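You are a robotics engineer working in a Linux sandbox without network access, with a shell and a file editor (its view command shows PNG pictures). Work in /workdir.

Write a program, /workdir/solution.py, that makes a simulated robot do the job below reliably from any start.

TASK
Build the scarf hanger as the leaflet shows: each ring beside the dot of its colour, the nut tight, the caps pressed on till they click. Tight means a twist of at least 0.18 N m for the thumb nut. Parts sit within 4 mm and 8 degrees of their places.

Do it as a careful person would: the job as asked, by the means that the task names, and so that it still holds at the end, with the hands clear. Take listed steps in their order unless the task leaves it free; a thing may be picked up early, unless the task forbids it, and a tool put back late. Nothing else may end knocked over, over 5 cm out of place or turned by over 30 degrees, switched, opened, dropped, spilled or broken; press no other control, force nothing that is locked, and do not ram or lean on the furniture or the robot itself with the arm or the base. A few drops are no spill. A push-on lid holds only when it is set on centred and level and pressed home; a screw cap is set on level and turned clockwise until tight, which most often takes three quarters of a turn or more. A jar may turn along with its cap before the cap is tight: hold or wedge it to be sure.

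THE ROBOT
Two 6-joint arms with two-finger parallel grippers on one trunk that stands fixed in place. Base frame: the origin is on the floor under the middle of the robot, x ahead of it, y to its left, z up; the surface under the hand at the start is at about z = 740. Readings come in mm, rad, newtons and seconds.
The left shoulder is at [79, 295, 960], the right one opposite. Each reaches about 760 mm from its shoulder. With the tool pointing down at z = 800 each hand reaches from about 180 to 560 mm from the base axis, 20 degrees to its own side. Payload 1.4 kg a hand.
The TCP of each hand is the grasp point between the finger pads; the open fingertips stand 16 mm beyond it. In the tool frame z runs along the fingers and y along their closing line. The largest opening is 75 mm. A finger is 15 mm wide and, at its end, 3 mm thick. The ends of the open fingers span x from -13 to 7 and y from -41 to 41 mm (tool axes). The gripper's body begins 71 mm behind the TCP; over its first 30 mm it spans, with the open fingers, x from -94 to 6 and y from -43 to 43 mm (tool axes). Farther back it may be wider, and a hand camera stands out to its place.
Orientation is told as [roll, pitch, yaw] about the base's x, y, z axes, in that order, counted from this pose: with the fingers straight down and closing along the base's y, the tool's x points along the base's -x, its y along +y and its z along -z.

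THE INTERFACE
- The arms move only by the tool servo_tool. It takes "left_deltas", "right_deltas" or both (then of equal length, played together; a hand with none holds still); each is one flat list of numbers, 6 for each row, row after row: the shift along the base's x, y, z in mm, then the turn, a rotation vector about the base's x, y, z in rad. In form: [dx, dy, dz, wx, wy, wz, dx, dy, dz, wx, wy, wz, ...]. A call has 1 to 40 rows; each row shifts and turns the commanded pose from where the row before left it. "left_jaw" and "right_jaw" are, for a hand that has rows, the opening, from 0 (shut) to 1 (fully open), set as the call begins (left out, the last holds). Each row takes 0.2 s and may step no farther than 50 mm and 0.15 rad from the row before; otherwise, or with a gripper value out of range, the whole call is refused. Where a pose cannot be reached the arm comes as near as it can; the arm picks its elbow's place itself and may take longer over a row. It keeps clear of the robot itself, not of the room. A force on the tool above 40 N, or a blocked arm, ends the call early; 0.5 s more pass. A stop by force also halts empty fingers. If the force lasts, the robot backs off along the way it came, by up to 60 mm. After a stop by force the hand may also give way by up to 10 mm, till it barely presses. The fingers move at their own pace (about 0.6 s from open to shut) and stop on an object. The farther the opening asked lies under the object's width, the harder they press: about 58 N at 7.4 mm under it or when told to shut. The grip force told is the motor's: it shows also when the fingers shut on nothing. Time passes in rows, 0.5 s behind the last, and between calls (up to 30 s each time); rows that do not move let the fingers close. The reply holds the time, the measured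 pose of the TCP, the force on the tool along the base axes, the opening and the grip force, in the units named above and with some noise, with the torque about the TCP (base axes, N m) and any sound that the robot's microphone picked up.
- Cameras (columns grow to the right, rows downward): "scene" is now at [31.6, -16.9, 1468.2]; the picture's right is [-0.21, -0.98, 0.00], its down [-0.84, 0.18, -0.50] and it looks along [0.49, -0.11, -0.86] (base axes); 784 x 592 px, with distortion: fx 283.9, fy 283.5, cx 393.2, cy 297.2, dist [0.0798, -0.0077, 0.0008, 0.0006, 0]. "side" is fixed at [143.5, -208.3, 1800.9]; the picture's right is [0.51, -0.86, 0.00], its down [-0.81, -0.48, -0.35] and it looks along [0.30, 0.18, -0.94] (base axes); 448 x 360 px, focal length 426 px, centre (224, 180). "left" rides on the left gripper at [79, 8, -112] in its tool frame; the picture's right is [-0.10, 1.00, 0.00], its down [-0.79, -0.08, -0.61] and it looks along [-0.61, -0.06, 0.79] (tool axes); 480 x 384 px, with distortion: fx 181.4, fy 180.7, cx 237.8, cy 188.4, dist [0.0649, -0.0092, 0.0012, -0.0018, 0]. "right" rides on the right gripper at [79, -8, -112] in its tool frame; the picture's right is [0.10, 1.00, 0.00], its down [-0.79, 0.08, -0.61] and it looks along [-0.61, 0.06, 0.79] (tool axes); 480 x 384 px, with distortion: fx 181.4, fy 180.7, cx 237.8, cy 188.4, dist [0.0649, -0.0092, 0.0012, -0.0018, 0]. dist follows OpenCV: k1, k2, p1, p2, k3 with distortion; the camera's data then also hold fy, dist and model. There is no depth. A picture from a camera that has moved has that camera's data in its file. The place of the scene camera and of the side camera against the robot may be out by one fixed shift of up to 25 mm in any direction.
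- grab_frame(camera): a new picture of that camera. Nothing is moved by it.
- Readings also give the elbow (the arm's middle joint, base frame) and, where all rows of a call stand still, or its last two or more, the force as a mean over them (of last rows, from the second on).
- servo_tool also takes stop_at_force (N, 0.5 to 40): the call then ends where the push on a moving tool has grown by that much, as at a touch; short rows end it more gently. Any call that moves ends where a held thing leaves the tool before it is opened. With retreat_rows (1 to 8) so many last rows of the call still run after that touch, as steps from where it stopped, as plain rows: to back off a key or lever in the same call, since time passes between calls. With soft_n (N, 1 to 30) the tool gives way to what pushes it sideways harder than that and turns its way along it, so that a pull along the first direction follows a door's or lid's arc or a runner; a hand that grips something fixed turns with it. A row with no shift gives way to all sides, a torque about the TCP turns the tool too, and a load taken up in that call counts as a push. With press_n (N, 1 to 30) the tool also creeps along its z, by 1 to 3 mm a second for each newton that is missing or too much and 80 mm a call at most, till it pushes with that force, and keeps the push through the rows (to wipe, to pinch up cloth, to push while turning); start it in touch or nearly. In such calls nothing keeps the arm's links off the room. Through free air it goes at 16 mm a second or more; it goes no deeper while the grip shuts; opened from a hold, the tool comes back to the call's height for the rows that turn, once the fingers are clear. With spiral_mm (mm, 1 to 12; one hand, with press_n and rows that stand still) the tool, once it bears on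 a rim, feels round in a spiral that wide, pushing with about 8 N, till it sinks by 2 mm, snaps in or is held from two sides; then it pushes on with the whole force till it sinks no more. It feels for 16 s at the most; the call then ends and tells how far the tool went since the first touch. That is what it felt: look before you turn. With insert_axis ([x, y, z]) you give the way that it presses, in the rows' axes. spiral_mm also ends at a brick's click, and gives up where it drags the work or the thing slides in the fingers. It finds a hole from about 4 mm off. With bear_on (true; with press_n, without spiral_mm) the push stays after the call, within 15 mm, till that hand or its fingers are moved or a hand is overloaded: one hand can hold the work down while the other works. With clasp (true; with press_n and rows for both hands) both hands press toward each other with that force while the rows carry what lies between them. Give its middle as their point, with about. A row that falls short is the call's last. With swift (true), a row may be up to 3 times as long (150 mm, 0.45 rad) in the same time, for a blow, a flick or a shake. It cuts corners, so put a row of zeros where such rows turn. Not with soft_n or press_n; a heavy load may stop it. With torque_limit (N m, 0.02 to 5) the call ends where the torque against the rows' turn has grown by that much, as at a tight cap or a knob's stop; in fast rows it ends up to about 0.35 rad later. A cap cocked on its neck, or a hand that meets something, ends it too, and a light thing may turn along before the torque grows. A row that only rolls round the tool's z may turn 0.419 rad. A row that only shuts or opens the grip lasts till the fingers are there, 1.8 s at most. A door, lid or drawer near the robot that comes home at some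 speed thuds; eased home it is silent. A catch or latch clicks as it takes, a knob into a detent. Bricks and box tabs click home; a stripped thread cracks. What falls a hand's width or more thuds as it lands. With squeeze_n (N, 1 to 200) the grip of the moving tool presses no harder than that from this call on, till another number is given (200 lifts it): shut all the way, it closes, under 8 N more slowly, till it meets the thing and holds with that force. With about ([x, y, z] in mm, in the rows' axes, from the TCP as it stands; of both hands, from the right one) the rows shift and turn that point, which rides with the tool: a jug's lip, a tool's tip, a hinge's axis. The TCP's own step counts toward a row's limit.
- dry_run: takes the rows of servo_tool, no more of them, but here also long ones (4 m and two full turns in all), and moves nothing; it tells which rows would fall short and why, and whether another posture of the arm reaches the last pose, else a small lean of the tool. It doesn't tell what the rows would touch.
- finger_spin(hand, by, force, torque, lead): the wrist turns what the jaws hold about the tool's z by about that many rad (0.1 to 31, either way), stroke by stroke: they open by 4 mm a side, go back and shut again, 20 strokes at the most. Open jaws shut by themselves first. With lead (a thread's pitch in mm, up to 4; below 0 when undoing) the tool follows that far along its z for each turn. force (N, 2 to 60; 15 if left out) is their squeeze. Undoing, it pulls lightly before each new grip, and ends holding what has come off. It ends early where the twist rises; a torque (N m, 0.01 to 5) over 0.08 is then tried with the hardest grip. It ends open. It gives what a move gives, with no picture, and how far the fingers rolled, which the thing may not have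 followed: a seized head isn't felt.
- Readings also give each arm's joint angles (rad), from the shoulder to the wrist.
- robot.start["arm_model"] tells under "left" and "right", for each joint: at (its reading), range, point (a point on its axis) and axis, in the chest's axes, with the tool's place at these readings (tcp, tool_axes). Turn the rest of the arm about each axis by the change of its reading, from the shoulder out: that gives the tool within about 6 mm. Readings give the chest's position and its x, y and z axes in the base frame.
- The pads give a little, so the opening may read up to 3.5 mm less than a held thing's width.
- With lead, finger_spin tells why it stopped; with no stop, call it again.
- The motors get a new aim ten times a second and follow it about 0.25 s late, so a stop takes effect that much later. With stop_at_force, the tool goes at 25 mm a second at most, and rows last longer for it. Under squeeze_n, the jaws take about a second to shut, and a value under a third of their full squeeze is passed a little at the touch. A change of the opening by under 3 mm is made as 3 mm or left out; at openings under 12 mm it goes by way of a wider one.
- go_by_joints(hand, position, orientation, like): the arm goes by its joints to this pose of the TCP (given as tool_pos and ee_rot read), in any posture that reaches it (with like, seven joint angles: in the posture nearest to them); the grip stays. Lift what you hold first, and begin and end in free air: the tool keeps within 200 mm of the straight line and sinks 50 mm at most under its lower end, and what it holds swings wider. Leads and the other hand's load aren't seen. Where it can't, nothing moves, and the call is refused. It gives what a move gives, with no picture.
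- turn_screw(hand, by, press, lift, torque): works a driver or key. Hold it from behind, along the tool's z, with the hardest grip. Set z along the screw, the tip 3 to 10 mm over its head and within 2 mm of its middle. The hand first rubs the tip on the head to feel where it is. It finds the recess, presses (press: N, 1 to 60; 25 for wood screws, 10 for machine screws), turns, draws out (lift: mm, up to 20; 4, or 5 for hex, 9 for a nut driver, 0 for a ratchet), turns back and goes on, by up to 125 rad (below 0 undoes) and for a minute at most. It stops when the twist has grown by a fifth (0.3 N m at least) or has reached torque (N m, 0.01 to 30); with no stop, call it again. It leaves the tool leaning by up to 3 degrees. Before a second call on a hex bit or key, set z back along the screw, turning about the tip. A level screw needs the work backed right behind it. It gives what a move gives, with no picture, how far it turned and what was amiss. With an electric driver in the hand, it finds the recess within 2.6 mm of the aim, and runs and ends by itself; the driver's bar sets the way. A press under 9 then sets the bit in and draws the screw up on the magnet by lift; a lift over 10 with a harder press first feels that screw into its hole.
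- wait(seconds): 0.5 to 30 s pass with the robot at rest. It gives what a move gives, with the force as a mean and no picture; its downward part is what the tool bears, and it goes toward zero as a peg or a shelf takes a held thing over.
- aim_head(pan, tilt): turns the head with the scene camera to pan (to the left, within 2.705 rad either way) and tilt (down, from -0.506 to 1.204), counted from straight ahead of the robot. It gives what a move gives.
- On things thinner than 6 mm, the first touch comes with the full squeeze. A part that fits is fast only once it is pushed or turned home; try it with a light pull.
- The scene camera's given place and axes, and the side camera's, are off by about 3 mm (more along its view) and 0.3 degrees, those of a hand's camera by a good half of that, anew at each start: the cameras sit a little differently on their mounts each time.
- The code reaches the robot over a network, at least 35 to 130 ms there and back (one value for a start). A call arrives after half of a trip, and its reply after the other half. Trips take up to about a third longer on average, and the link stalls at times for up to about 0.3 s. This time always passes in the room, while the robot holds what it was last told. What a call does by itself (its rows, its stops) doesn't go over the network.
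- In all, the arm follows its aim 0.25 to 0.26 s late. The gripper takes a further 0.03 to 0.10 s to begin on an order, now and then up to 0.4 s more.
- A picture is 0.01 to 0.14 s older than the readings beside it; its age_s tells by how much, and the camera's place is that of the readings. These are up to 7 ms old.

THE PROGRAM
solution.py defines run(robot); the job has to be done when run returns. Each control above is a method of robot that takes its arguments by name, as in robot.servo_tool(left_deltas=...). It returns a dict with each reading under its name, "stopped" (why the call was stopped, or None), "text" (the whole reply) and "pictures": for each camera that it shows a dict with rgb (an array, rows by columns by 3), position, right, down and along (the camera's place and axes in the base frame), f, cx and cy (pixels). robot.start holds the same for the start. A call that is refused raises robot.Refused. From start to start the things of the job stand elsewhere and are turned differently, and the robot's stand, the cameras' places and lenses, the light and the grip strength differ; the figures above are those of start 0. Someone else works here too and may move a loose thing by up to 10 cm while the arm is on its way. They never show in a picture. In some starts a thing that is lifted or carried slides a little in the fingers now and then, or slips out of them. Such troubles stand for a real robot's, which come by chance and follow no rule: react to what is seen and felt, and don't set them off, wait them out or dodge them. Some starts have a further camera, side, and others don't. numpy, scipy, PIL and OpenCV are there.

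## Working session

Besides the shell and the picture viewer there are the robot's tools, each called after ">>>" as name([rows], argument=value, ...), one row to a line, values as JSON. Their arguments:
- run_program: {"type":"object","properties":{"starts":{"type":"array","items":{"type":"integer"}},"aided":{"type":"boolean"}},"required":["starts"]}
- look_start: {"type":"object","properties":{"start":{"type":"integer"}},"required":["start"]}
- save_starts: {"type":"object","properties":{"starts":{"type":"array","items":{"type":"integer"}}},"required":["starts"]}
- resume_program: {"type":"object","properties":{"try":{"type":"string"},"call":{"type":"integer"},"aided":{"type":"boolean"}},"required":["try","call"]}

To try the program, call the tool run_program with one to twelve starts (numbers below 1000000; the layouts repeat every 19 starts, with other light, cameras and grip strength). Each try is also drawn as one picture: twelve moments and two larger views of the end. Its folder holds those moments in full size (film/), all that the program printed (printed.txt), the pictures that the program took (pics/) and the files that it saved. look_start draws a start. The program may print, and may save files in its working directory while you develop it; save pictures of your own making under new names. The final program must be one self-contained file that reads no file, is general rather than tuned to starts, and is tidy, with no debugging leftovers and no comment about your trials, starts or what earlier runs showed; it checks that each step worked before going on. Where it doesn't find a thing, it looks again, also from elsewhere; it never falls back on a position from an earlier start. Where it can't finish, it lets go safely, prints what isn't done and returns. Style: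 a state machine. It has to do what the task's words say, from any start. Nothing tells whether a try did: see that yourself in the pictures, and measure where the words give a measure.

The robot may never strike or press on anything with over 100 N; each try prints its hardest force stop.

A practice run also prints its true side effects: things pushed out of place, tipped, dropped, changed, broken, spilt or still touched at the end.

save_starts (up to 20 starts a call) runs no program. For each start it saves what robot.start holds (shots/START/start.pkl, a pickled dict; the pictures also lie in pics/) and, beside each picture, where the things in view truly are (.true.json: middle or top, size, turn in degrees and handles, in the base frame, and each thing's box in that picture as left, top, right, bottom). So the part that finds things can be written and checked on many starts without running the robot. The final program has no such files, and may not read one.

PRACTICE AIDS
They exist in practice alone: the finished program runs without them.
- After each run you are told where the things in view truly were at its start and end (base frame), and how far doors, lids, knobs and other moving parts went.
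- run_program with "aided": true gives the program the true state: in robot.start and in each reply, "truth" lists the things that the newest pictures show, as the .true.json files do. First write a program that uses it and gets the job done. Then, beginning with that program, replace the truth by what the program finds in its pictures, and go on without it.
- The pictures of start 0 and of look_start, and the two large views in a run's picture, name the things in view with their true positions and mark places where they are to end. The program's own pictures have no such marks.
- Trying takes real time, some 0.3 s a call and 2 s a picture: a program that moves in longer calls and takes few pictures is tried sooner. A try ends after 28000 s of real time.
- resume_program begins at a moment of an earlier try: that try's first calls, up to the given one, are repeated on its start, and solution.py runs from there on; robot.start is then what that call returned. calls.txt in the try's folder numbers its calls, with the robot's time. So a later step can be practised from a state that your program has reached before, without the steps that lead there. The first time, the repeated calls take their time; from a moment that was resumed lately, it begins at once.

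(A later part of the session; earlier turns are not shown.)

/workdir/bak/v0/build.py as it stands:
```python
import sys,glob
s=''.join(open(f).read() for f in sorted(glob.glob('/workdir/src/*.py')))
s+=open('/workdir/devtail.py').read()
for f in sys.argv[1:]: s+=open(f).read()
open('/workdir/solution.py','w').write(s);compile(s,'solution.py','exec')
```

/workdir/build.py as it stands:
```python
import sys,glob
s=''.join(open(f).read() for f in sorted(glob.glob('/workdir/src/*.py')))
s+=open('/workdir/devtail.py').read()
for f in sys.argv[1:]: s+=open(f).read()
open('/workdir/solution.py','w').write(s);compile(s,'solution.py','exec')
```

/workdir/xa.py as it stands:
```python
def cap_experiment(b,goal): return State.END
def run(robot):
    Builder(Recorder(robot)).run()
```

View /workdir/tmp/a.png

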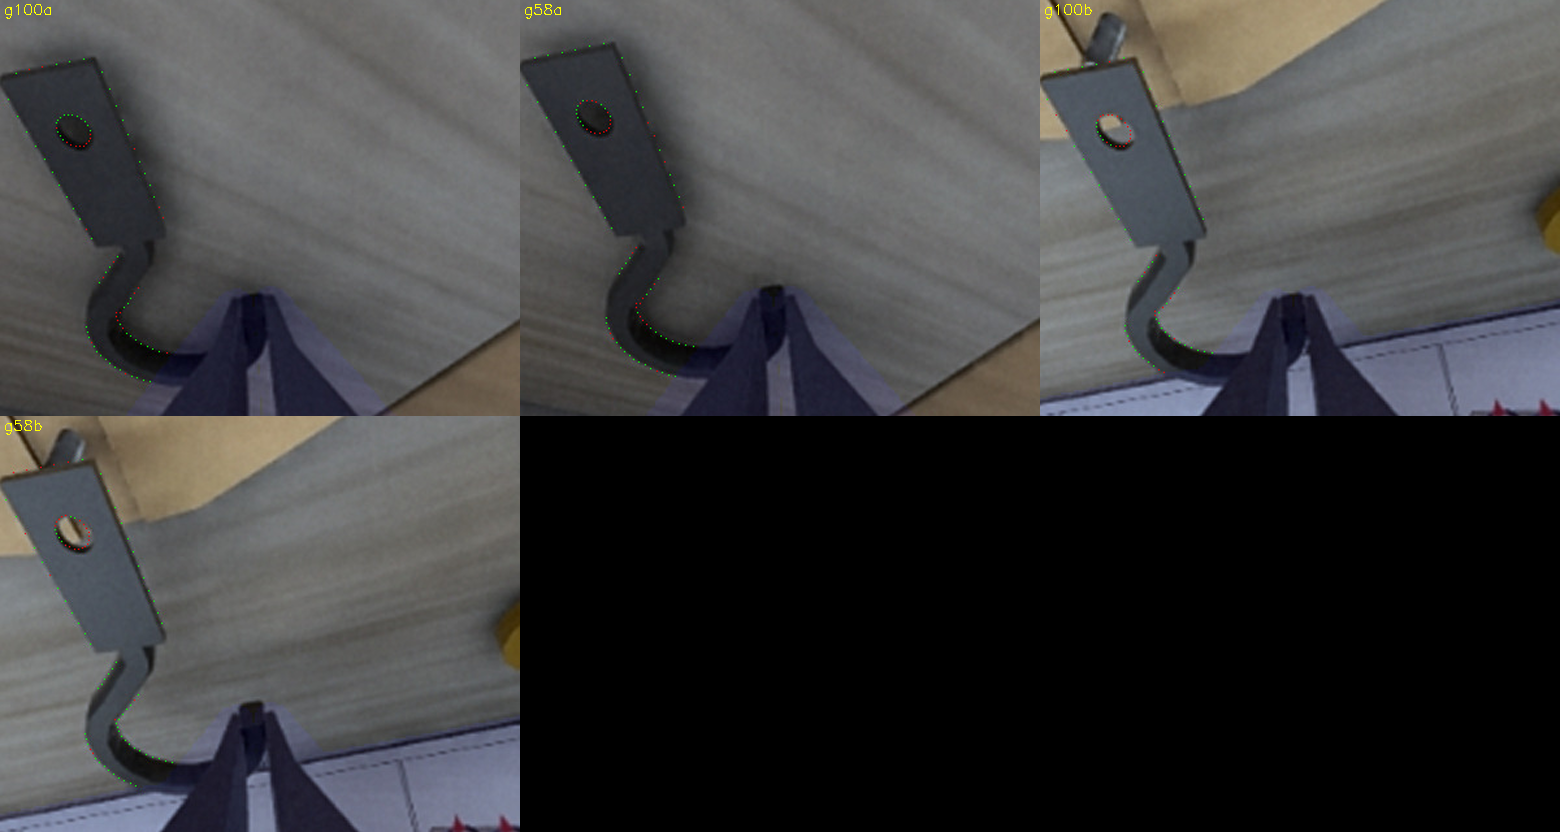

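```bash
cd /workdir; ls; wc -l src/*.py devtail.py xa.py build.py; cat src/h_job.py
```

```text
bak
build.py
col2.py
colours.py
dev.py
devtail.py
ed.py
exp1.py
exp_base.py
exp_cal.py
fing.py
fit2.py
fit3.py
fit4.py
fitbar.py
kin.py
mont.py
montage.py
off.py
pics
rp.py
runs
shots
shp0.py
shp1.py
shp2.py
solution.py
src
start0
t_back.py
t_back2.py
t_cal.py
t_cal2.py
t_fric.py
t_layouts.py
t_search.py
t_site.py
t_survey.py
tmp
x1.py
x2.py
x3.py
x4.py
x5.py
x6.py
x7.py
xa.py
  173 src/a_geom.py
  169 src/b_view.py
  242 src/c_things.py
  190 src/d_arm.py
  204 src/e_bench.py
   69 src/f_survey.py
  262 src/g_plan.py
  462 src/h_job.py
   72 devtail.py
    3 xa.py
    5 build.py
 1851 total


# ---------------------------------------------------------------- the job

PARKED = {"left": np.array([215.0, 520.0, 220.0, 0.6, 0.0]), "right": np.array([215.0, -520.0, 220.0, -0.6, 0.0])}
HEAD_AIMS = ((0.0, 0.95), (-0.15, 0.85), (0.15, 1.05))
SNUG_TWIST, FINAL_TWIST = 0.12, 0.36
PATIENCE, MOST_STEPS = 10, 400


class Hold:
    """A part in a hand. Its grip is its pose in the tool's frame."""

    def __init__(self, arm, kind, grasp, lying, view):
        self.arm, self.kind, self.width = arm, kind, arm.width
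        self.pivot = flat(*grasp[:2], 0, 0)
        self.outline = kind.outline - np.r_[grasp[:2], np.zeros(9)]
        self.grip = inv(arm.tool) @ lying
        self.grip[1, 3] -= (self.grip @ self.pivot)[1, 3]
        self.grip = self.first_grip = self.fitted(view, [2.0, 0.4, 0.2, 0.003, 0.003, 0.09])

    @property
    def pose(self):
        return self.arm.tool @ self.grip

    def load(self):
        rim = self.kind.rim[::4, :2]
        return carry(self.grip, np.c_[rim, np.zeros(len(rim))])

    def fitted(self, view, spread):
        """The grip that a view shows. The spread is along the pads, across them and upward."""
        spread = np.array(spread) * [1, 1, 1, 1, 1, 0.01 if self.kind.is_round else 1]
        frame = flat(0, 0, self.arm.stance[3], 0)
        fit = best_fit(view.within(frame), self.outline, inv(frame) @ self.pose @ self.pivot, spread)
        note("grip", fit, view.within(frame), gap(fit.pose, inv(frame) @ self.pose @ self.pivot), self.arm.width)
        return inv(self.arm.tool) @ frame @ fit.pose @ inv(self.pivot)

    def follow(self, view):
        """Keeps up with the part as it slides or tips in the fingers."""
        spread = [2.0, 0.3, 0.1, 0.003, 0.01, 1] if self.kind.is_round else [1.2, 0.25, 0.5, 0.012, 0.035, 0.02]
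        step = gap(self.fitted(view, spread), self.grip)
        self.grip = nudged(self.grip, step * (0.5 if self.kind.is_round and norm(step[:3]) < 1.2 else 1))
        slid = gap(self.grip @ self.pivot, self.first_grip @ self.pivot)
        note("slid", slid[:3], np.degrees(slid[3:]))
        if norm(slid[:3]) > (3 if self.kind.is_round else 6) or norm(slid[3:]) > 0.14:
            raise Trouble(f"the {self.kind.name} has slid in the fingers")


class State(enum.Enum):
    EXPLORE = "find the bar, the table and the leaflet"
    CALIBRATE = "learn where an arm truly is"
    SURVEY = "find the bar and the loose parts again"
    PLAN = "choose the next step"
    SEARCH = "look for a missing part with the hands' cameras"
    SLIDE = "slide the bar to where there is room"
    PICK = "take a part"
    LAY = "set the part down on the table"
    MOUNT = "put the part on its pin"
    TIGHTEN = "turn the nut tight"
    PRESS = "press a cap home"
    RECOVER = "let go safely after a trouble"
    FINISH = "clear the hands and tell what is not done"
    END = "stop"


class Builder:
    """The state machine. Each state has a method of its name, which gives the next state."""

    def __init__(self, robot):
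        self.robot, self.state = robot, State.EXPLORE
        self.arms = left, right = [Arm(robot, hand) for hand in HANDS]
        left.peer, right.peer = right, left
        self.bench = self.hop = self.hold = self.site = None
        self.scene_drop, self.setbacks, self.relocating = 0.0, 0, False

    def run(self):
        for step in itertools.count():
            if self.state is State.END:
                break
            if step == MOST_STEPS:
                self.setbacks, self.state = PATIENCE + 1, State.RECOVER
            checkpoint(self)
            try:
                self.state = getattr(self, self.state.name.lower())()
            except (Trouble, self.robot.Refused) as trouble:
                print(f"Trying to {self.state.value}: {trouble}.")
                self.setbacks += 1
                self.state = State.RECOVER if self.setbacks <= PATIENCE + 3 else State.FINISH

    @property
    def seat(self):
        """The first seat whose part is not yet fast."""
        return next((seat for seat in self.bench.seats if not seat.done), None)

    # -------- moving and looking

    def travel(self, arm, goal, width=None, load=np.zeros((0, 3)), slack=0):
        for slack in (slack, TIGHT):
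            stances = self.bench.route(arm.hand, self.bench.obstacles(slack=slack), arm.stance, goal,
                                       arm.width if width is None else width, load)
            if stances is not None:
                return arm.move(tool_at(stances), width=width, rest=2)
        raise Trouble(f"the {arm.hand} hand has no free way")

    def park(self):
        for arm in self.arms:
            if effort(arm.stance, PARKED[arm.hand]) > 50:
                self.travel(arm, PARKED[arm.hand])

    def scene(self):
        view = View(self.robot.grab_frame(camera="scene")["pictures"]["scene"])
        view.pose[2, 3] -= self.scene_drop
        return view

    def look(self, arm):
        return self.bench.prepared(arm.look())

    def sight_bar(self, view):
        """The bar's pose as a hand's view shows it."""
        fit = self.bench.fit_bar(view, [(self.hold.kind, self.hold.pose)] if self.hold else [])
        if fit.share < 0.5:
            raise Trouble("the bar is not where it was")
        self.bench.bar = levelled(fit.pose)
        return fit.pose

    # -------- finding out

    def explore(self):
        for arm in self.arms:
            arm.move(tool_at(between(arm.stance, PARKED[arm.hand], 8)), width=WIDE_OPEN)
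        pan, tilt = HEAD_AIMS[self.setbacks % len(HEAD_AIMS)]
        self.robot.aim_head(pan=pan, tilt=tilt)
        view = self.scene()
        x, y = np.meshgrid(np.arange(380, 560, 6), np.arange(-350, 350, 6))
        view.balance(np.c_[x.ravel(), y.ravel(), np.full(x.size, TABLE)])
        fit = find_bar(view, (200, -400), (760, 400))
        self.scene_drop += fit.pose[2, 3] - TABLE
        view.pose[2, 3] -= fit.pose[2, 3] - TABLE
        bar = levelled(fit.pose)
        low, high = find_table(view, bar)
        leaflet = find_leaflet(view, (low[0] + 150, bar[1, 3] - 250), (high[0] - 60, bar[1, 3] + 250))
        colours = read_dots(view, bar)
        if leaflet is None or colours is None:
            raise Trouble("the leaflet or the dots are not in sight")
        self.bench = Bench(bar, colours, low, high, leaflet)
        note("bench", bar[:2, 3], np.degrees(yaw_of(bar)), low, high, leaflet[:2, 3], colours)
        return State.SURVEY

    def calibrate(self):
        bench, arm = self.bench, next(arm for arm in self.arms if not arm.calibration.done)
        arm.calibration = calibration = Calibration(arm.hand, arm.calibration.mount)
        for stance in calibration_stances(bench, arm):
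            known = len(calibration.sightings)
            self.travel(arm, stance, slack=WIDE if known < 2 else 0)
            view = self.look(arm)
            spread = np.array([20, 20, 8, 0.05, 0.05, 0.06]) / (1 + known / 2)
            fit = seek_bar(view, bench.bar_outline, bench.bar, spread)
            note("bar", arm.hand, fit, view)
            if fit.count > 90 and fit.share > 0.65:
                note("calib", calibration.add(arm.reading, view, fit, bench.bar), fit.count)
        self.park()
        fit = bench.fit_bar(bench.prepared(self.scene()))
        if len(calibration.sightings) < 5 or fit.share < 0.5 or bar_apart(fit.pose, bench.bar) > 3:
            raise Trouble("the bar has not stayed in sight and in place")
        calibration.done = True
        return State.PLAN

    def survey(self):
        self.park()
        if self.setbacks > PATIENCE:
            return State.FINISH
        bench, view = self.bench, self.bench.prepared(self.scene())
        fit = bench.fit_bar(view)
        if fit.share < 0.5:
            fit = find_bar(view, bench.low - 40, bench.high)
        bench.bar = levelled(fit.pose)
        find_parts(bench, view)
        note("survey", view, fit, [part.kind.name[:2] for part in bench.parts])
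        return State.PLAN

    def search(self):
        bench, kind = self.bench, self.seat.kind
        marks = bench.bare[::5]
        worth = np.where(bench.prepared(self.scene()).shows(self.scene().project(marks)), 1.0, 5.0)
        views = [outlooks(bench, arm, (*bench.low - 100, 60, -2.2, 0), (*bench.high, 130, 2.2, 0.7), marks, ROOMY)
                 for arm in self.arms]
        for _ in range(10):
            arm, (stances, shown) = max(zip(self.arms, views), key=lambda pair: (pair[1][1] @ worth).max())
            best = np.argmax(shown @ worth)
            worth[shown[best]] *= 0.1
            if effort(arm.peer.stance, PARKED[arm.peer.hand]) > 50:
                self.park()
            self.travel(arm, stances[best], width=WIDE_OPEN)
            view = self.look(arm)
            found = sightings(view, table_view(bench, view, view.pose[:2, 3] - 260, view.pose[:2, 3] + 260), kind, 1)
            note("search", view, stances[best], len(found))
            if found:
                bench.parts += found
                self.park()
                return State.PLAN
        raise Trouble(f"the {kind.name} is nowhere to be seen")

    def plan(self):
        bench, seat = self.bench, self.seat
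        if not all(arm.calibration.done for arm in self.arms):
            return State.CALIBRATE
        if seat is None:
            return State.FINISH
        if seat.filled:
            return State.TIGHTEN if seat.kind is NUT else State.PRESS
        if self.site is None or not self.relocating and bar_apart(self.site, bench.bar) > 15:
            self.site = choose_site(bench, self.arms)
            self.relocating = self.site is not bench.bar
        staying = not self.relocating
        zone = bench.reserved(bench.bar if staying else self.site)
        wanted = [part for part in bench.parts if part.kind is seat.kind]
        in_way = [part for part in bench.parts if lies_in(zone, part) and not (staying and part in wanted)]
        if in_way and not (staying and seat.kind.is_round):
            self.hop = plan_fetch(bench, self.arms, in_way, zone)
        elif not staying:
            return State.SLIDE
        elif not wanted:
            return State.SEARCH
        else:
            self.hop = plan_fetch(bench, self.arms, wanted, zone, seat)
        hop = self.hop
        note("HOP", hop.part.kind.name, hop.arm.hand, hop.grasp, np.degrees(hop.pitch), hop.part.pose[:2, 3], hop.goal[:2, 3], bool(hop.seat), hop.cost)
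        return State.PICK

    # -------- handling

    def take(self, hop, kind, lying):
        """Closes the fingers on what lies under them. Tells how high the table is there."""
        arm, tool = hop.arm, tool_at(grasp_stances(lying, hop.grasp[None], [hop.pitch])[0, 0])
        arm.approach(tool, (16, 9, 3))
        floor = arm.touch_down(3 + GRIP_HEIGHT)
        height = arm.stance[2]
        if height > 5:
            raise Trouble(f"a finger has landed on something beside the {kind.name}")
        arm.rise_to(floor + GRIP_HEIGHT)
        arm.servo(width=0, rest=4)
        note("shut", gap(arm.tool, tool)[:2], arm.tool[2, 3] - floor, height, arm.width)
        if not -4.5 < arm.width - hop.grasp[3] < 3:
            raise Trouble(f"the fingers did not close on the {kind.name}")
        return TABLE + height

    def release(self, arm):
        arm.servo(width=arm.width + 14, rest=3)
        self.hold = None
        arm.withdraw(32)

    def slide(self):
        bench = self.bench
        hop = plan_slide(bench, self.arms, self.site, bench.obstacles(BAR))
        if not np.isfinite(hop.cost):
            self.site = None
            raise Trouble("no hand can take the bar")
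        arm, stance = hop.arm, grasp_stances(bench.bar, hop.grasp[None], [hop.pitch])[0, 0]
        self.travel(arm, at_height(stance, LOOK_HEIGHT), width=opening(hop.grasp[3]))
        self.sight_bar(self.look(arm))
        self.take(hop, BAR, bench.bar)
        for _ in range(3):
            self.sight_bar(self.look(arm))
            note("slide", gap(self.site, bench.bar))
            if bar_apart(self.site, bench.bar) < 5:
                break
            grip = inv(bench.bar) @ arm.calibration.true_tool(arm.command)
            if arm.servo(arm.calibration.reading_for(slide(bench.bar, self.site) @ grip), pace=0.2, rest=2):
                raise Trouble("the bar does not slide")
            bench.bar = self.site
        self.relocating = False
        self.release(arm)
        return State.SURVEY

    def pick(self):
        hop, part = self.hop, self.hop.part
        arm, kind = hop.arm, part.kind
        stance = grasp_stances(part.pose, hop.grasp[None], [hop.pitch])[0, 0]
        self.travel(arm, at_height(stance, LOOK_HEIGHT), width=opening(hop.grasp[3]))
        view = self.look(arm)
        fit = best_fit(view, kind.outline, part.pose, lying_spread(kind, 4, 1.5))
        note("pick", kind.name, fit, view, gap(fit.pose, part.pose))
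        if fit.share < 0.4:
            self.bench.parts.remove(part)
            raise Trouble(f"the {kind.name} is not where it was")
        part.pose = levelled(fit.pose)
        floor = self.take(hop, kind, part.pose)
        sight = carry(fit.pose, [kind.middle])[0] - view.pose[:3, 3]
        lying = nudged(levelled(fit.pose, fit.pose[2, 3]), np.r_[sight / sight[2] * (floor - fit.pose[2, 3]), 0, 0, 0])
        self.bench.parts.remove(part)
        self.hold = Hold(arm, kind, hop.grasp, lying, self.look(arm))
        arm.rise(30)
        return State.MOUNT if hop.seat else State.LAY

    def carry_to(self, lift):
        stance = grasp_stances(self.hop.goal, self.hop.end_grasp[None], [self.hop.pitch])[0, 0]
        self.travel(self.hop.arm, stance + (0, 0, lift, 0, 0), load=self.hold.load())

    def lay(self):
        hold, arm = self.hold, self.hold.arm
        self.carry_to(26)
        arm.touch_down(hold.pose[2, 3] - TABLE - 2)
        arm.rise_to(arm.tool[2, 3] + 0.7)
        self.bench.parts.append(Part(hold.kind, levelled(hold.pose)))
        self.release(arm)
        return State.SURVEY

    # -------- mounting

    def sight_seat(self):
        """Where the held part has to go, by a new picture of it and of the bar."""
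        hold, view = self.hold, self.look(self.hold.arm)
        hold.follow(view)
        bar = self.sight_bar(view)
        x, y, z = (bar @ self.seat.pose)[:3, 3]
        goal = flat(x, y, yaw_of(hold.pose if hold.kind.is_round else bar), z)
        note("sight", gap(hold.pose, goal)[:3], np.degrees(gap(hold.pose, goal)[3:]))
        return goal

    def hover(self, goal, offset):
        """Brings the held part's hole just over its pin, and tells where its seat is."""
        hold, arm = self.hold, self.hold.arm
        for stage in range(6):
            miss = gap(raised(goal, self.seat.lift + 2.5), hold.pose)[:3] + np.r_[offset, 0]
            if norm(miss[:2]) < 0.4 + 0.12 * stage and miss[2] > -2:
                break
            if miss[2] > 1.2:
                arm.rise_to(arm.tool[2, 3] + miss[2] + 1)
            else:
                arm.shift(np.r_[0.7 * miss[:2], min(miss[2], 0) * 0.7, 0, 0, 0], pace=0.1)
            goal = self.sight_seat()
        return goal

    def thread(self):
        """Puts the held part's hole over its pin, trying again where it lands on the pin's tip."""
        hold, arm, lift = self.hold, self.hold.arm, self.seat.lift

        def depth():
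            return goal[2, 3] + lift - hold.pose[2, 3]

        arm.move([raised(self.sight_seat() @ inv(hold.grip), lift + 7)])
        goal = self.sight_seat()
        for attempt in range(10):
            goal = self.hover(goal, 0.4 * np.sqrt(max(attempt - 1, 0)) * turn(2, 2.4 * attempt)[:2, 0])
            if hold.kind is CAP:
                return goal
            arm.rise(depth() - 6.5, pace=0.06, rest=2)
            note("SUNK", attempt, depth(), gap(hold.pose, goal)[:2], arm.push)
            if depth() < 3 and hold.kind.is_round:
                arm.turn_about(hold.pose[:3, 3], [0.2, -0.2, 0], rest=2)
                note("TWISTED", depth(), gap(hold.pose, goal)[:2], arm.push)
            goal = self.sight_seat()
            note("DEPTH", depth(), gap(hold.pose, goal)[:2])
            if depth() > 3 and norm(gap(hold.pose, goal)[:2]) < 3:
                return goal
            arm.rise_to(arm.tool[2, 3] + max(depth(), 0) + 3.5)
            goal = self.sight_seat()
        raise Trouble(f"the {hold.kind.name} does not go on its pin")

    def mount(self):
        hold, arm, seat = self.hold, self.hold.arm, self.seat
        self.carry_to(seat.lift + 12)
        goal = self.thread()
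        if seat.kind is CAP:
            return cap_experiment(self, goal)
        if seat.kind is not NUT:
            arm.touch_down(hold.pose[2, 3] - goal[2, 3])
            note("DOWN", gap(hold.pose, goal), arm.push)
            if hold.pose[2, 3] - goal[2, 3] > 2:
                arm.turn_about(goal[:3, 3], [0.1, -0.1, 0], rest=2)
                arm.touch_down(0)
                note("DOWN2", gap(hold.pose, goal), arm.push)
            if hold.pose[2, 3] - goal[2, 3] > 2:
                raise Trouble(f"the {seat.kind.name} does not sink into its seat")
        arm.rise_to(arm.tool[2, 3] + 0.7)
        self.release(arm)
        seat.filled = True
        view = self.look(arm)
        bar = self.sight_bar(view)
        fit = best_fit(view, seat.kind.outline, bar @ seat.pose, np.array([0.5, 0.5, 3, 0.04, 0.04, 0.04]))
        note("SEATED", seat.kind.name, fit, view, gap(inv(bar) @ fit.pose, seat.pose))
        seat.done = seat.kind not in (NUT, CAP)
        self.setbacks = 0
        return State.SURVEY

    def stroke(self, plan, idle, snug):
        """Takes the nut and turns it, in one sweep while it runs free and by small steps once it is snug.
        Tells how hard it came to turn."""
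        arm = plan.arm
        x, y, z = (self.sight_bar(self.look(arm)) @ self.seat.pose)[:3, 3]

        def commands(first, last):
            yaws = np.linspace(first, last, int(abs(last - first) / 0.12) + 2)[1:]
            return arm.calibration.reading_for(tool_at([(x, y, z - TABLE + 3, yaw, 0) for yaw in yaws]))

        arm.servo(commands(plan.high, plan.high), pace=0.2)
        arm.servo(width=0, rest=6, squeeze_n=40 if snug else 15)
        if not 22 < arm.width < 31:
            raise Trouble("the fingers did not close on the nut")
        twist = 0.0
        if snug:
            for yaw in plan.high - 0.07 * np.arange(10):
                arm.servo(commands(yaw, yaw - 0.07), rest=3)
                twist = arm.twist - np.median(idle or [0.05])
                note("twist", arm.stance, twist, arm.peer.push)
                if twist > FINAL_TWIST:
                    break
            arm.servo(commands(yaw, arm.stance[3] + max(twist, 0) / 5), rest=2)
        elif arm.servo(commands(plan.high, plan.low), rest=2, torque_limit=SNUG_TWIST):
            twist = SNUG_TWIST
            arm.peer.rise(-12)
        else:
            idle.append(arm.twist)
        note("stroke", arm.stance, arm.twist, arm.peer.push, twist)
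        arm.servo(width=NUT_OPENING, rest=3, squeeze_n=200)
        if twist <= FINAL_TWIST:
            arm.servo(commands(arm.stance[3], plan.high), rest=2)
        return twist

    def tighten(self):
        bench = self.bench
        plan = min((Tightening(arm, bench.bar, bench.obstacles()) for arm in self.arms), key=lambda plan: plan.cost)
        if not np.isfinite(plan.cost):
            raise Trouble("the nut is out of reach")
        arm, helper, idle, twist = plan.arm, plan.arm.peer, [], 0.0
        self.travel(helper, at_height(plan.steady, 40), width=0)
        helper.approach(tool_at(plan.steady), (14, 4))
        helper.touch_down(8)
        helper.rise(-7)
        self.travel(arm, np.r_[plan.stud[:2], 55, plan.high, 0], width=NUT_OPENING)
        for _ in range(8 + int(50 / (plan.high - plan.low))):
            twist = self.stroke(plan, idle, twist >= SNUG_TWIST)
            if twist > FINAL_TWIST:
                self.seat.done, self.site, self.setbacks = True, None, 0
                arm.withdraw(32)
                helper.withdraw(32)
                return State.SURVEY
        self.setbacks += 3
        raise Trouble("the nut does not come tight")

    # -------- troubles and the end

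    def recover(self):
        if self.bench is None:
            return State.EXPLORE
        if self.hold and self.hold.arm.width > self.hold.width / 2:
            hop, arm = self.hop, self.hold.arm
            arm.withdraw(max(TABLE + 45 - self.hold.pose[2, 3], 0))
            if hop.seat:
                hop.goal, hop.end_grasp, hop.seat = hop.part.pose, hop.grasp, None
            return State.LAY
        self.hold = None
        for arm in self.arms:
            if arm.stance[2] < 25:
                self.release(arm)
        return State.SURVEY

    def finish(self):
        seats = self.bench.seats if self.bench else seats_in_order(COLOURS)
        missing = [seat.kind.name for seat in seats if not seat.done]
        print("Not done: " + ", ".join(missing) + "." if missing else "The hanger is built.")
        return State.END
```

```bash
cd /workdir; cat src/d_arm.py
```

```text
# ---------------------------------------------------------------- the arms

class Calibration:
    """What lies between an arm's readings and its true pose: joint offsets, a shift of the base,
    sag under its own weight, and the seat of the camera on the hand."""
    SPREAD = np.r_[[0.012] * 3, [0.04] * 3, [20.0, 20.0, 8.0], [0.004, 0.004, 0.006], [2.0] * 3, [0.004] * 3]
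    SAG = np.array([0.005, 0.002, 0.004])

    def __init__(self, hand, mount):
        self.hand, self.mount = hand, mount
        self.values = np.zeros(len(self.SPREAD))
        self.sightings, self.done = [], False

    def true_tool(self, reading):
        joints = inverse(self.hand, reading)
        out = norm(forward(self.hand, joints)[1][..., :2] - ARM_BASE[self.hand][:2], axis=-1)
        levers = (out[..., 3:].mean(-1, keepdims=True) - out[..., :3]) / [300, 200, 50]
        joints = joints + self.values[:6]
        joints[..., 1:4] += (self.values[9:12] + self.SAG) * levers
        T = forward(self.hand, joints)[0]
        T[..., :3, 3] += self.values[6:9]
        return T

    def reading_for(self, tool):
        reading = tool
        for _ in range(6):
            reading = nudged(reading, gap(tool, self.true_tool(reading)))
        return reading

    def camera(self):
        """The camera's pose in the tool's frame."""
        return self.mount @ nudged(np.eye(4), self.values[12:])

    def add(self, reading, view, fit, bar):
        """Learns from a view of the bar, whose pose is known, and of the wide open fingers."""
        weak = np.diag([1e-4] * 3 + [1.0] * 3 + [Fit.SWELL ** -2])
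        doubt = inv(fit.information + weak)[:6, :6] + np.diag([0.3] * 3 + [0.0015] * 3) ** 2
        tool = self.true_tool(reading)
        points = carry(tool, np.vstack([FINGER_EDGE, FINGER_EDGE * MIRROR]))
        normals = np.vstack([FINGER_EDGE_NORMALS, FINGER_EDGE_NORMALS * MIRROR]) @ tool[:3, :3].T
        reach = 2.5 if len(self.sightings) > 1 else 6
        _, offsets, strength, slopes = find_edges(view, points, normals, np.tile(DARKER, (len(points), 1)), reach)
        clear = strength > 0.1
        finger_slopes = slopes @ view.pose[:3, :3] * clear[:, None]
        finger_places = (finger_slopes * carry(inv(view.pose), points)).sum(1) + offsets * clear
        self.sightings.append((reading, inv(view.pose) @ fit.pose, bar, np.linalg.cholesky(inv(doubt)).T,
                               finger_slopes, finger_places))
        return self.solve()

    def solve(self):
        """Fits the values to all sightings, and tells how badly the worst one agrees."""
        readings, seen, bars, weights, finger_slopes, finger_places = map(np.array, zip(*self.sightings))

        def bar_misses():
            return np.einsum("nij,nj->ni", weights, gap(self.true_tool(readings) @ self.camera() @ seen, bars))

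        def misses(scaled):
            self.values = scaled * self.SPREAD
            edge = carry(inv(self.camera()), np.vstack([FINGER_EDGE, FINGER_EDGE * MIRROR]))
            finger_misses = ((finger_slopes * edge).sum(-1) - finger_places).ravel() / 0.5
            return np.r_[bar_misses().ravel(), finger_misses / (1 + finger_misses ** 2) ** 0.3, scaled]

        misses(least_squares(misses, self.values / self.SPREAD, max_nfev=30).x)
        return norm(bar_misses(), axis=1).max()


class Arm:
    """One arm, moved by true poses."""
    ROW, GRAIN = np.array([40.0, 0.14]), np.array([0.1] * 3 + [0.001] * 3)
    RUN_UP = np.array([0.012, 0, 0, 0, 0.014, 0.014])

    def __init__(self, robot, hand):
        self.robot, self.hand, self.peer = robot, hand, None
        self.read(robot.start)
        self.command = self.reading
        self.lens = View(robot.start["pictures"][hand])
        self.calibration = Calibration(hand, inv(self.reading) @ self.lens.pose)

    def read(self, reply):
        self.reply = reply
        turned = Rotation.from_euler("xyz", reply[self.hand + "_ee_rot"]).as_matrix()
        self.reading = pose(turned @ TOOL_DOWN, reply[self.hand + "_tool_pos"])
        self.width = reply[self.hand + "_grip_width"]

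    @property
    def tool(self):
        return self.calibration.true_tool(self.reading)

    @property
    def stance(self):
        return stance_of(self.tool)

    @property
    def push(self):
        """How hard the tool bears down."""
        return self.reply.get(self.hand + "_mean force", self.reply[self.hand + "_ft_force"])[2]

    @property
    def twist(self):
        """How hard the tool turns clockwise, seen from above."""
        return self.reply[self.hand + "_torque"][2]

    def servo(self, commands=(), rest=1, width=None, pace=1.0, **options):
        """Runs through the commanded poses and rests for some rows. Tells why it was stopped, if it was."""
        rows = []
        for command in commands:
            step = gap(command, self.command)
            for left in range(int(np.max([norm(step[:3]), norm(step[3:])] / (pace * self.ROW))) + 1, 0, -1):
                rows.append(np.round(gap(command, self.command) / left / self.GRAIN) * self.GRAIN)
                self.command = nudged(self.command, rows[-1])
        rows += [np.zeros(6)] * rest
        if width is not None:
            options[self.hand + "_jaw"] = float(np.clip(width / WIDE_OPEN, 0, 1))
        for first in range(0, len(rows), 40):
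            options[self.hand + "_deltas"] = np.ravel(rows[first:first + 40]).tolist()
            reply = self.robot.servo_tool(**options)
            self.read(reply)
            self.peer.read(reply)
            if reply["stopped"]:
                self.command, self.peer.command = self.reading, self.peer.reading
                break
        return self.reply["stopped"]

    def move(self, tools, **options):
        """Goes through free air. The joints that gravity does not load have play, so they always arrive
        from the same side."""
        *way, goal = self.calibration.reading_for(np.array(tools))
        run_up = forward(self.hand, inverse(self.hand, goal) + self.RUN_UP)[0]
        if self.servo(way + [run_up] * 3 + [goal], **options):
            raise Trouble(f"the {self.hand} arm was stopped: {self.reply['stopped']}")
        lag = gap(self.command, self.reading)
        note("  lag", lag[:3], np.degrees(lag[3:]))
        if norm(lag[:3]) > 8 or norm(lag[3:]) > 0.035:
            self.command = self.reading

    def shift(self, step, **options):
        """Moves on by a small true step from where the tool is."""
        goal = self.calibration.reading_for(nudged(self.tool, step))
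        return self.servo([nudged(self.command, gap(goal, self.reading))], **options)

    def rise(self, height, pace=0.25, **options):
        return self.shift([0, 0, height, 0, 0, 0], pace=pace, **options)

    def approach(self, tool, heights):
        """Sinks toward a pose by stages, making up at each for what friction has held back."""
        self.move([raised(tool, heights[0])])
        for height in heights[1:]:
            self.shift(gap(raised(tool, height), self.tool) * [0.9, 0.9, 1, 0.5, 0.5, 0.5], pace=0.12)

    def touch_down(self, expected):
        """Sinks until something holds the tool up, about so far below. Tells the tool's height there."""
        self.rise(-expected - 3, pace=0.08, rest=2)
        for _ in range(4):
            before = self.tool[2, 3]
            self.rise(-2, rest=2)
            note("  touch", self.stance[2], self.reply[self.hand + "_mean force"])
            if before - self.tool[2, 3] < 0.7:
                return self.tool[2, 3]
        raise Trouble(f"the {self.hand} hand met nothing below it")

    def rise_to(self, z):
        """Comes up to a height from touching down, when the command lies some way below."""
        for _ in range(6):
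            if z - self.tool[2, 3] < 0.6:
                break
            self.withdraw(max(z - self.tool[2, 3], 1.5))

    def withdraw(self, height):
        """Rises so far, however hard it has been pressing."""
        self.rise(height + max(self.reading[2, 3] - self.command[2, 3] - 2, 0))

    def turn_about(self, place, angles, **options):
        """Turns the commanded pose to and fro about the vertical through a place."""
        axis, tool = flat(*place[:2]), self.calibration.true_tool(self.command)
        angles = np.concatenate([np.linspace(a, b, int(abs(b - a) / 0.12) + 2)[1:] for a, b in zip([0, *angles], angles)])
        return self.servo(self.calibration.reading_for(axis @ flat(0, 0, angles, 0) @ inv(axis) @ tool), **options)

    def masked(self, view, tool, width):
        """The view as if taken from a tool pose, with the hand itself hidden."""
        view.pose = tool @ self.calibration.camera()
        view.hidden[:] = 0
        for finger in fingers(width):
            view.hide(carry(tool, finger + (0, 0, 2)), margin=3)
        view.hide(carry(tool, BODY), margin=8)
        return view

    def look(self):
        return self.masked(View(self.robot.grab_frame(camera=self.hand)["pictures"][self.hand]), self.tool, self.width)
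```

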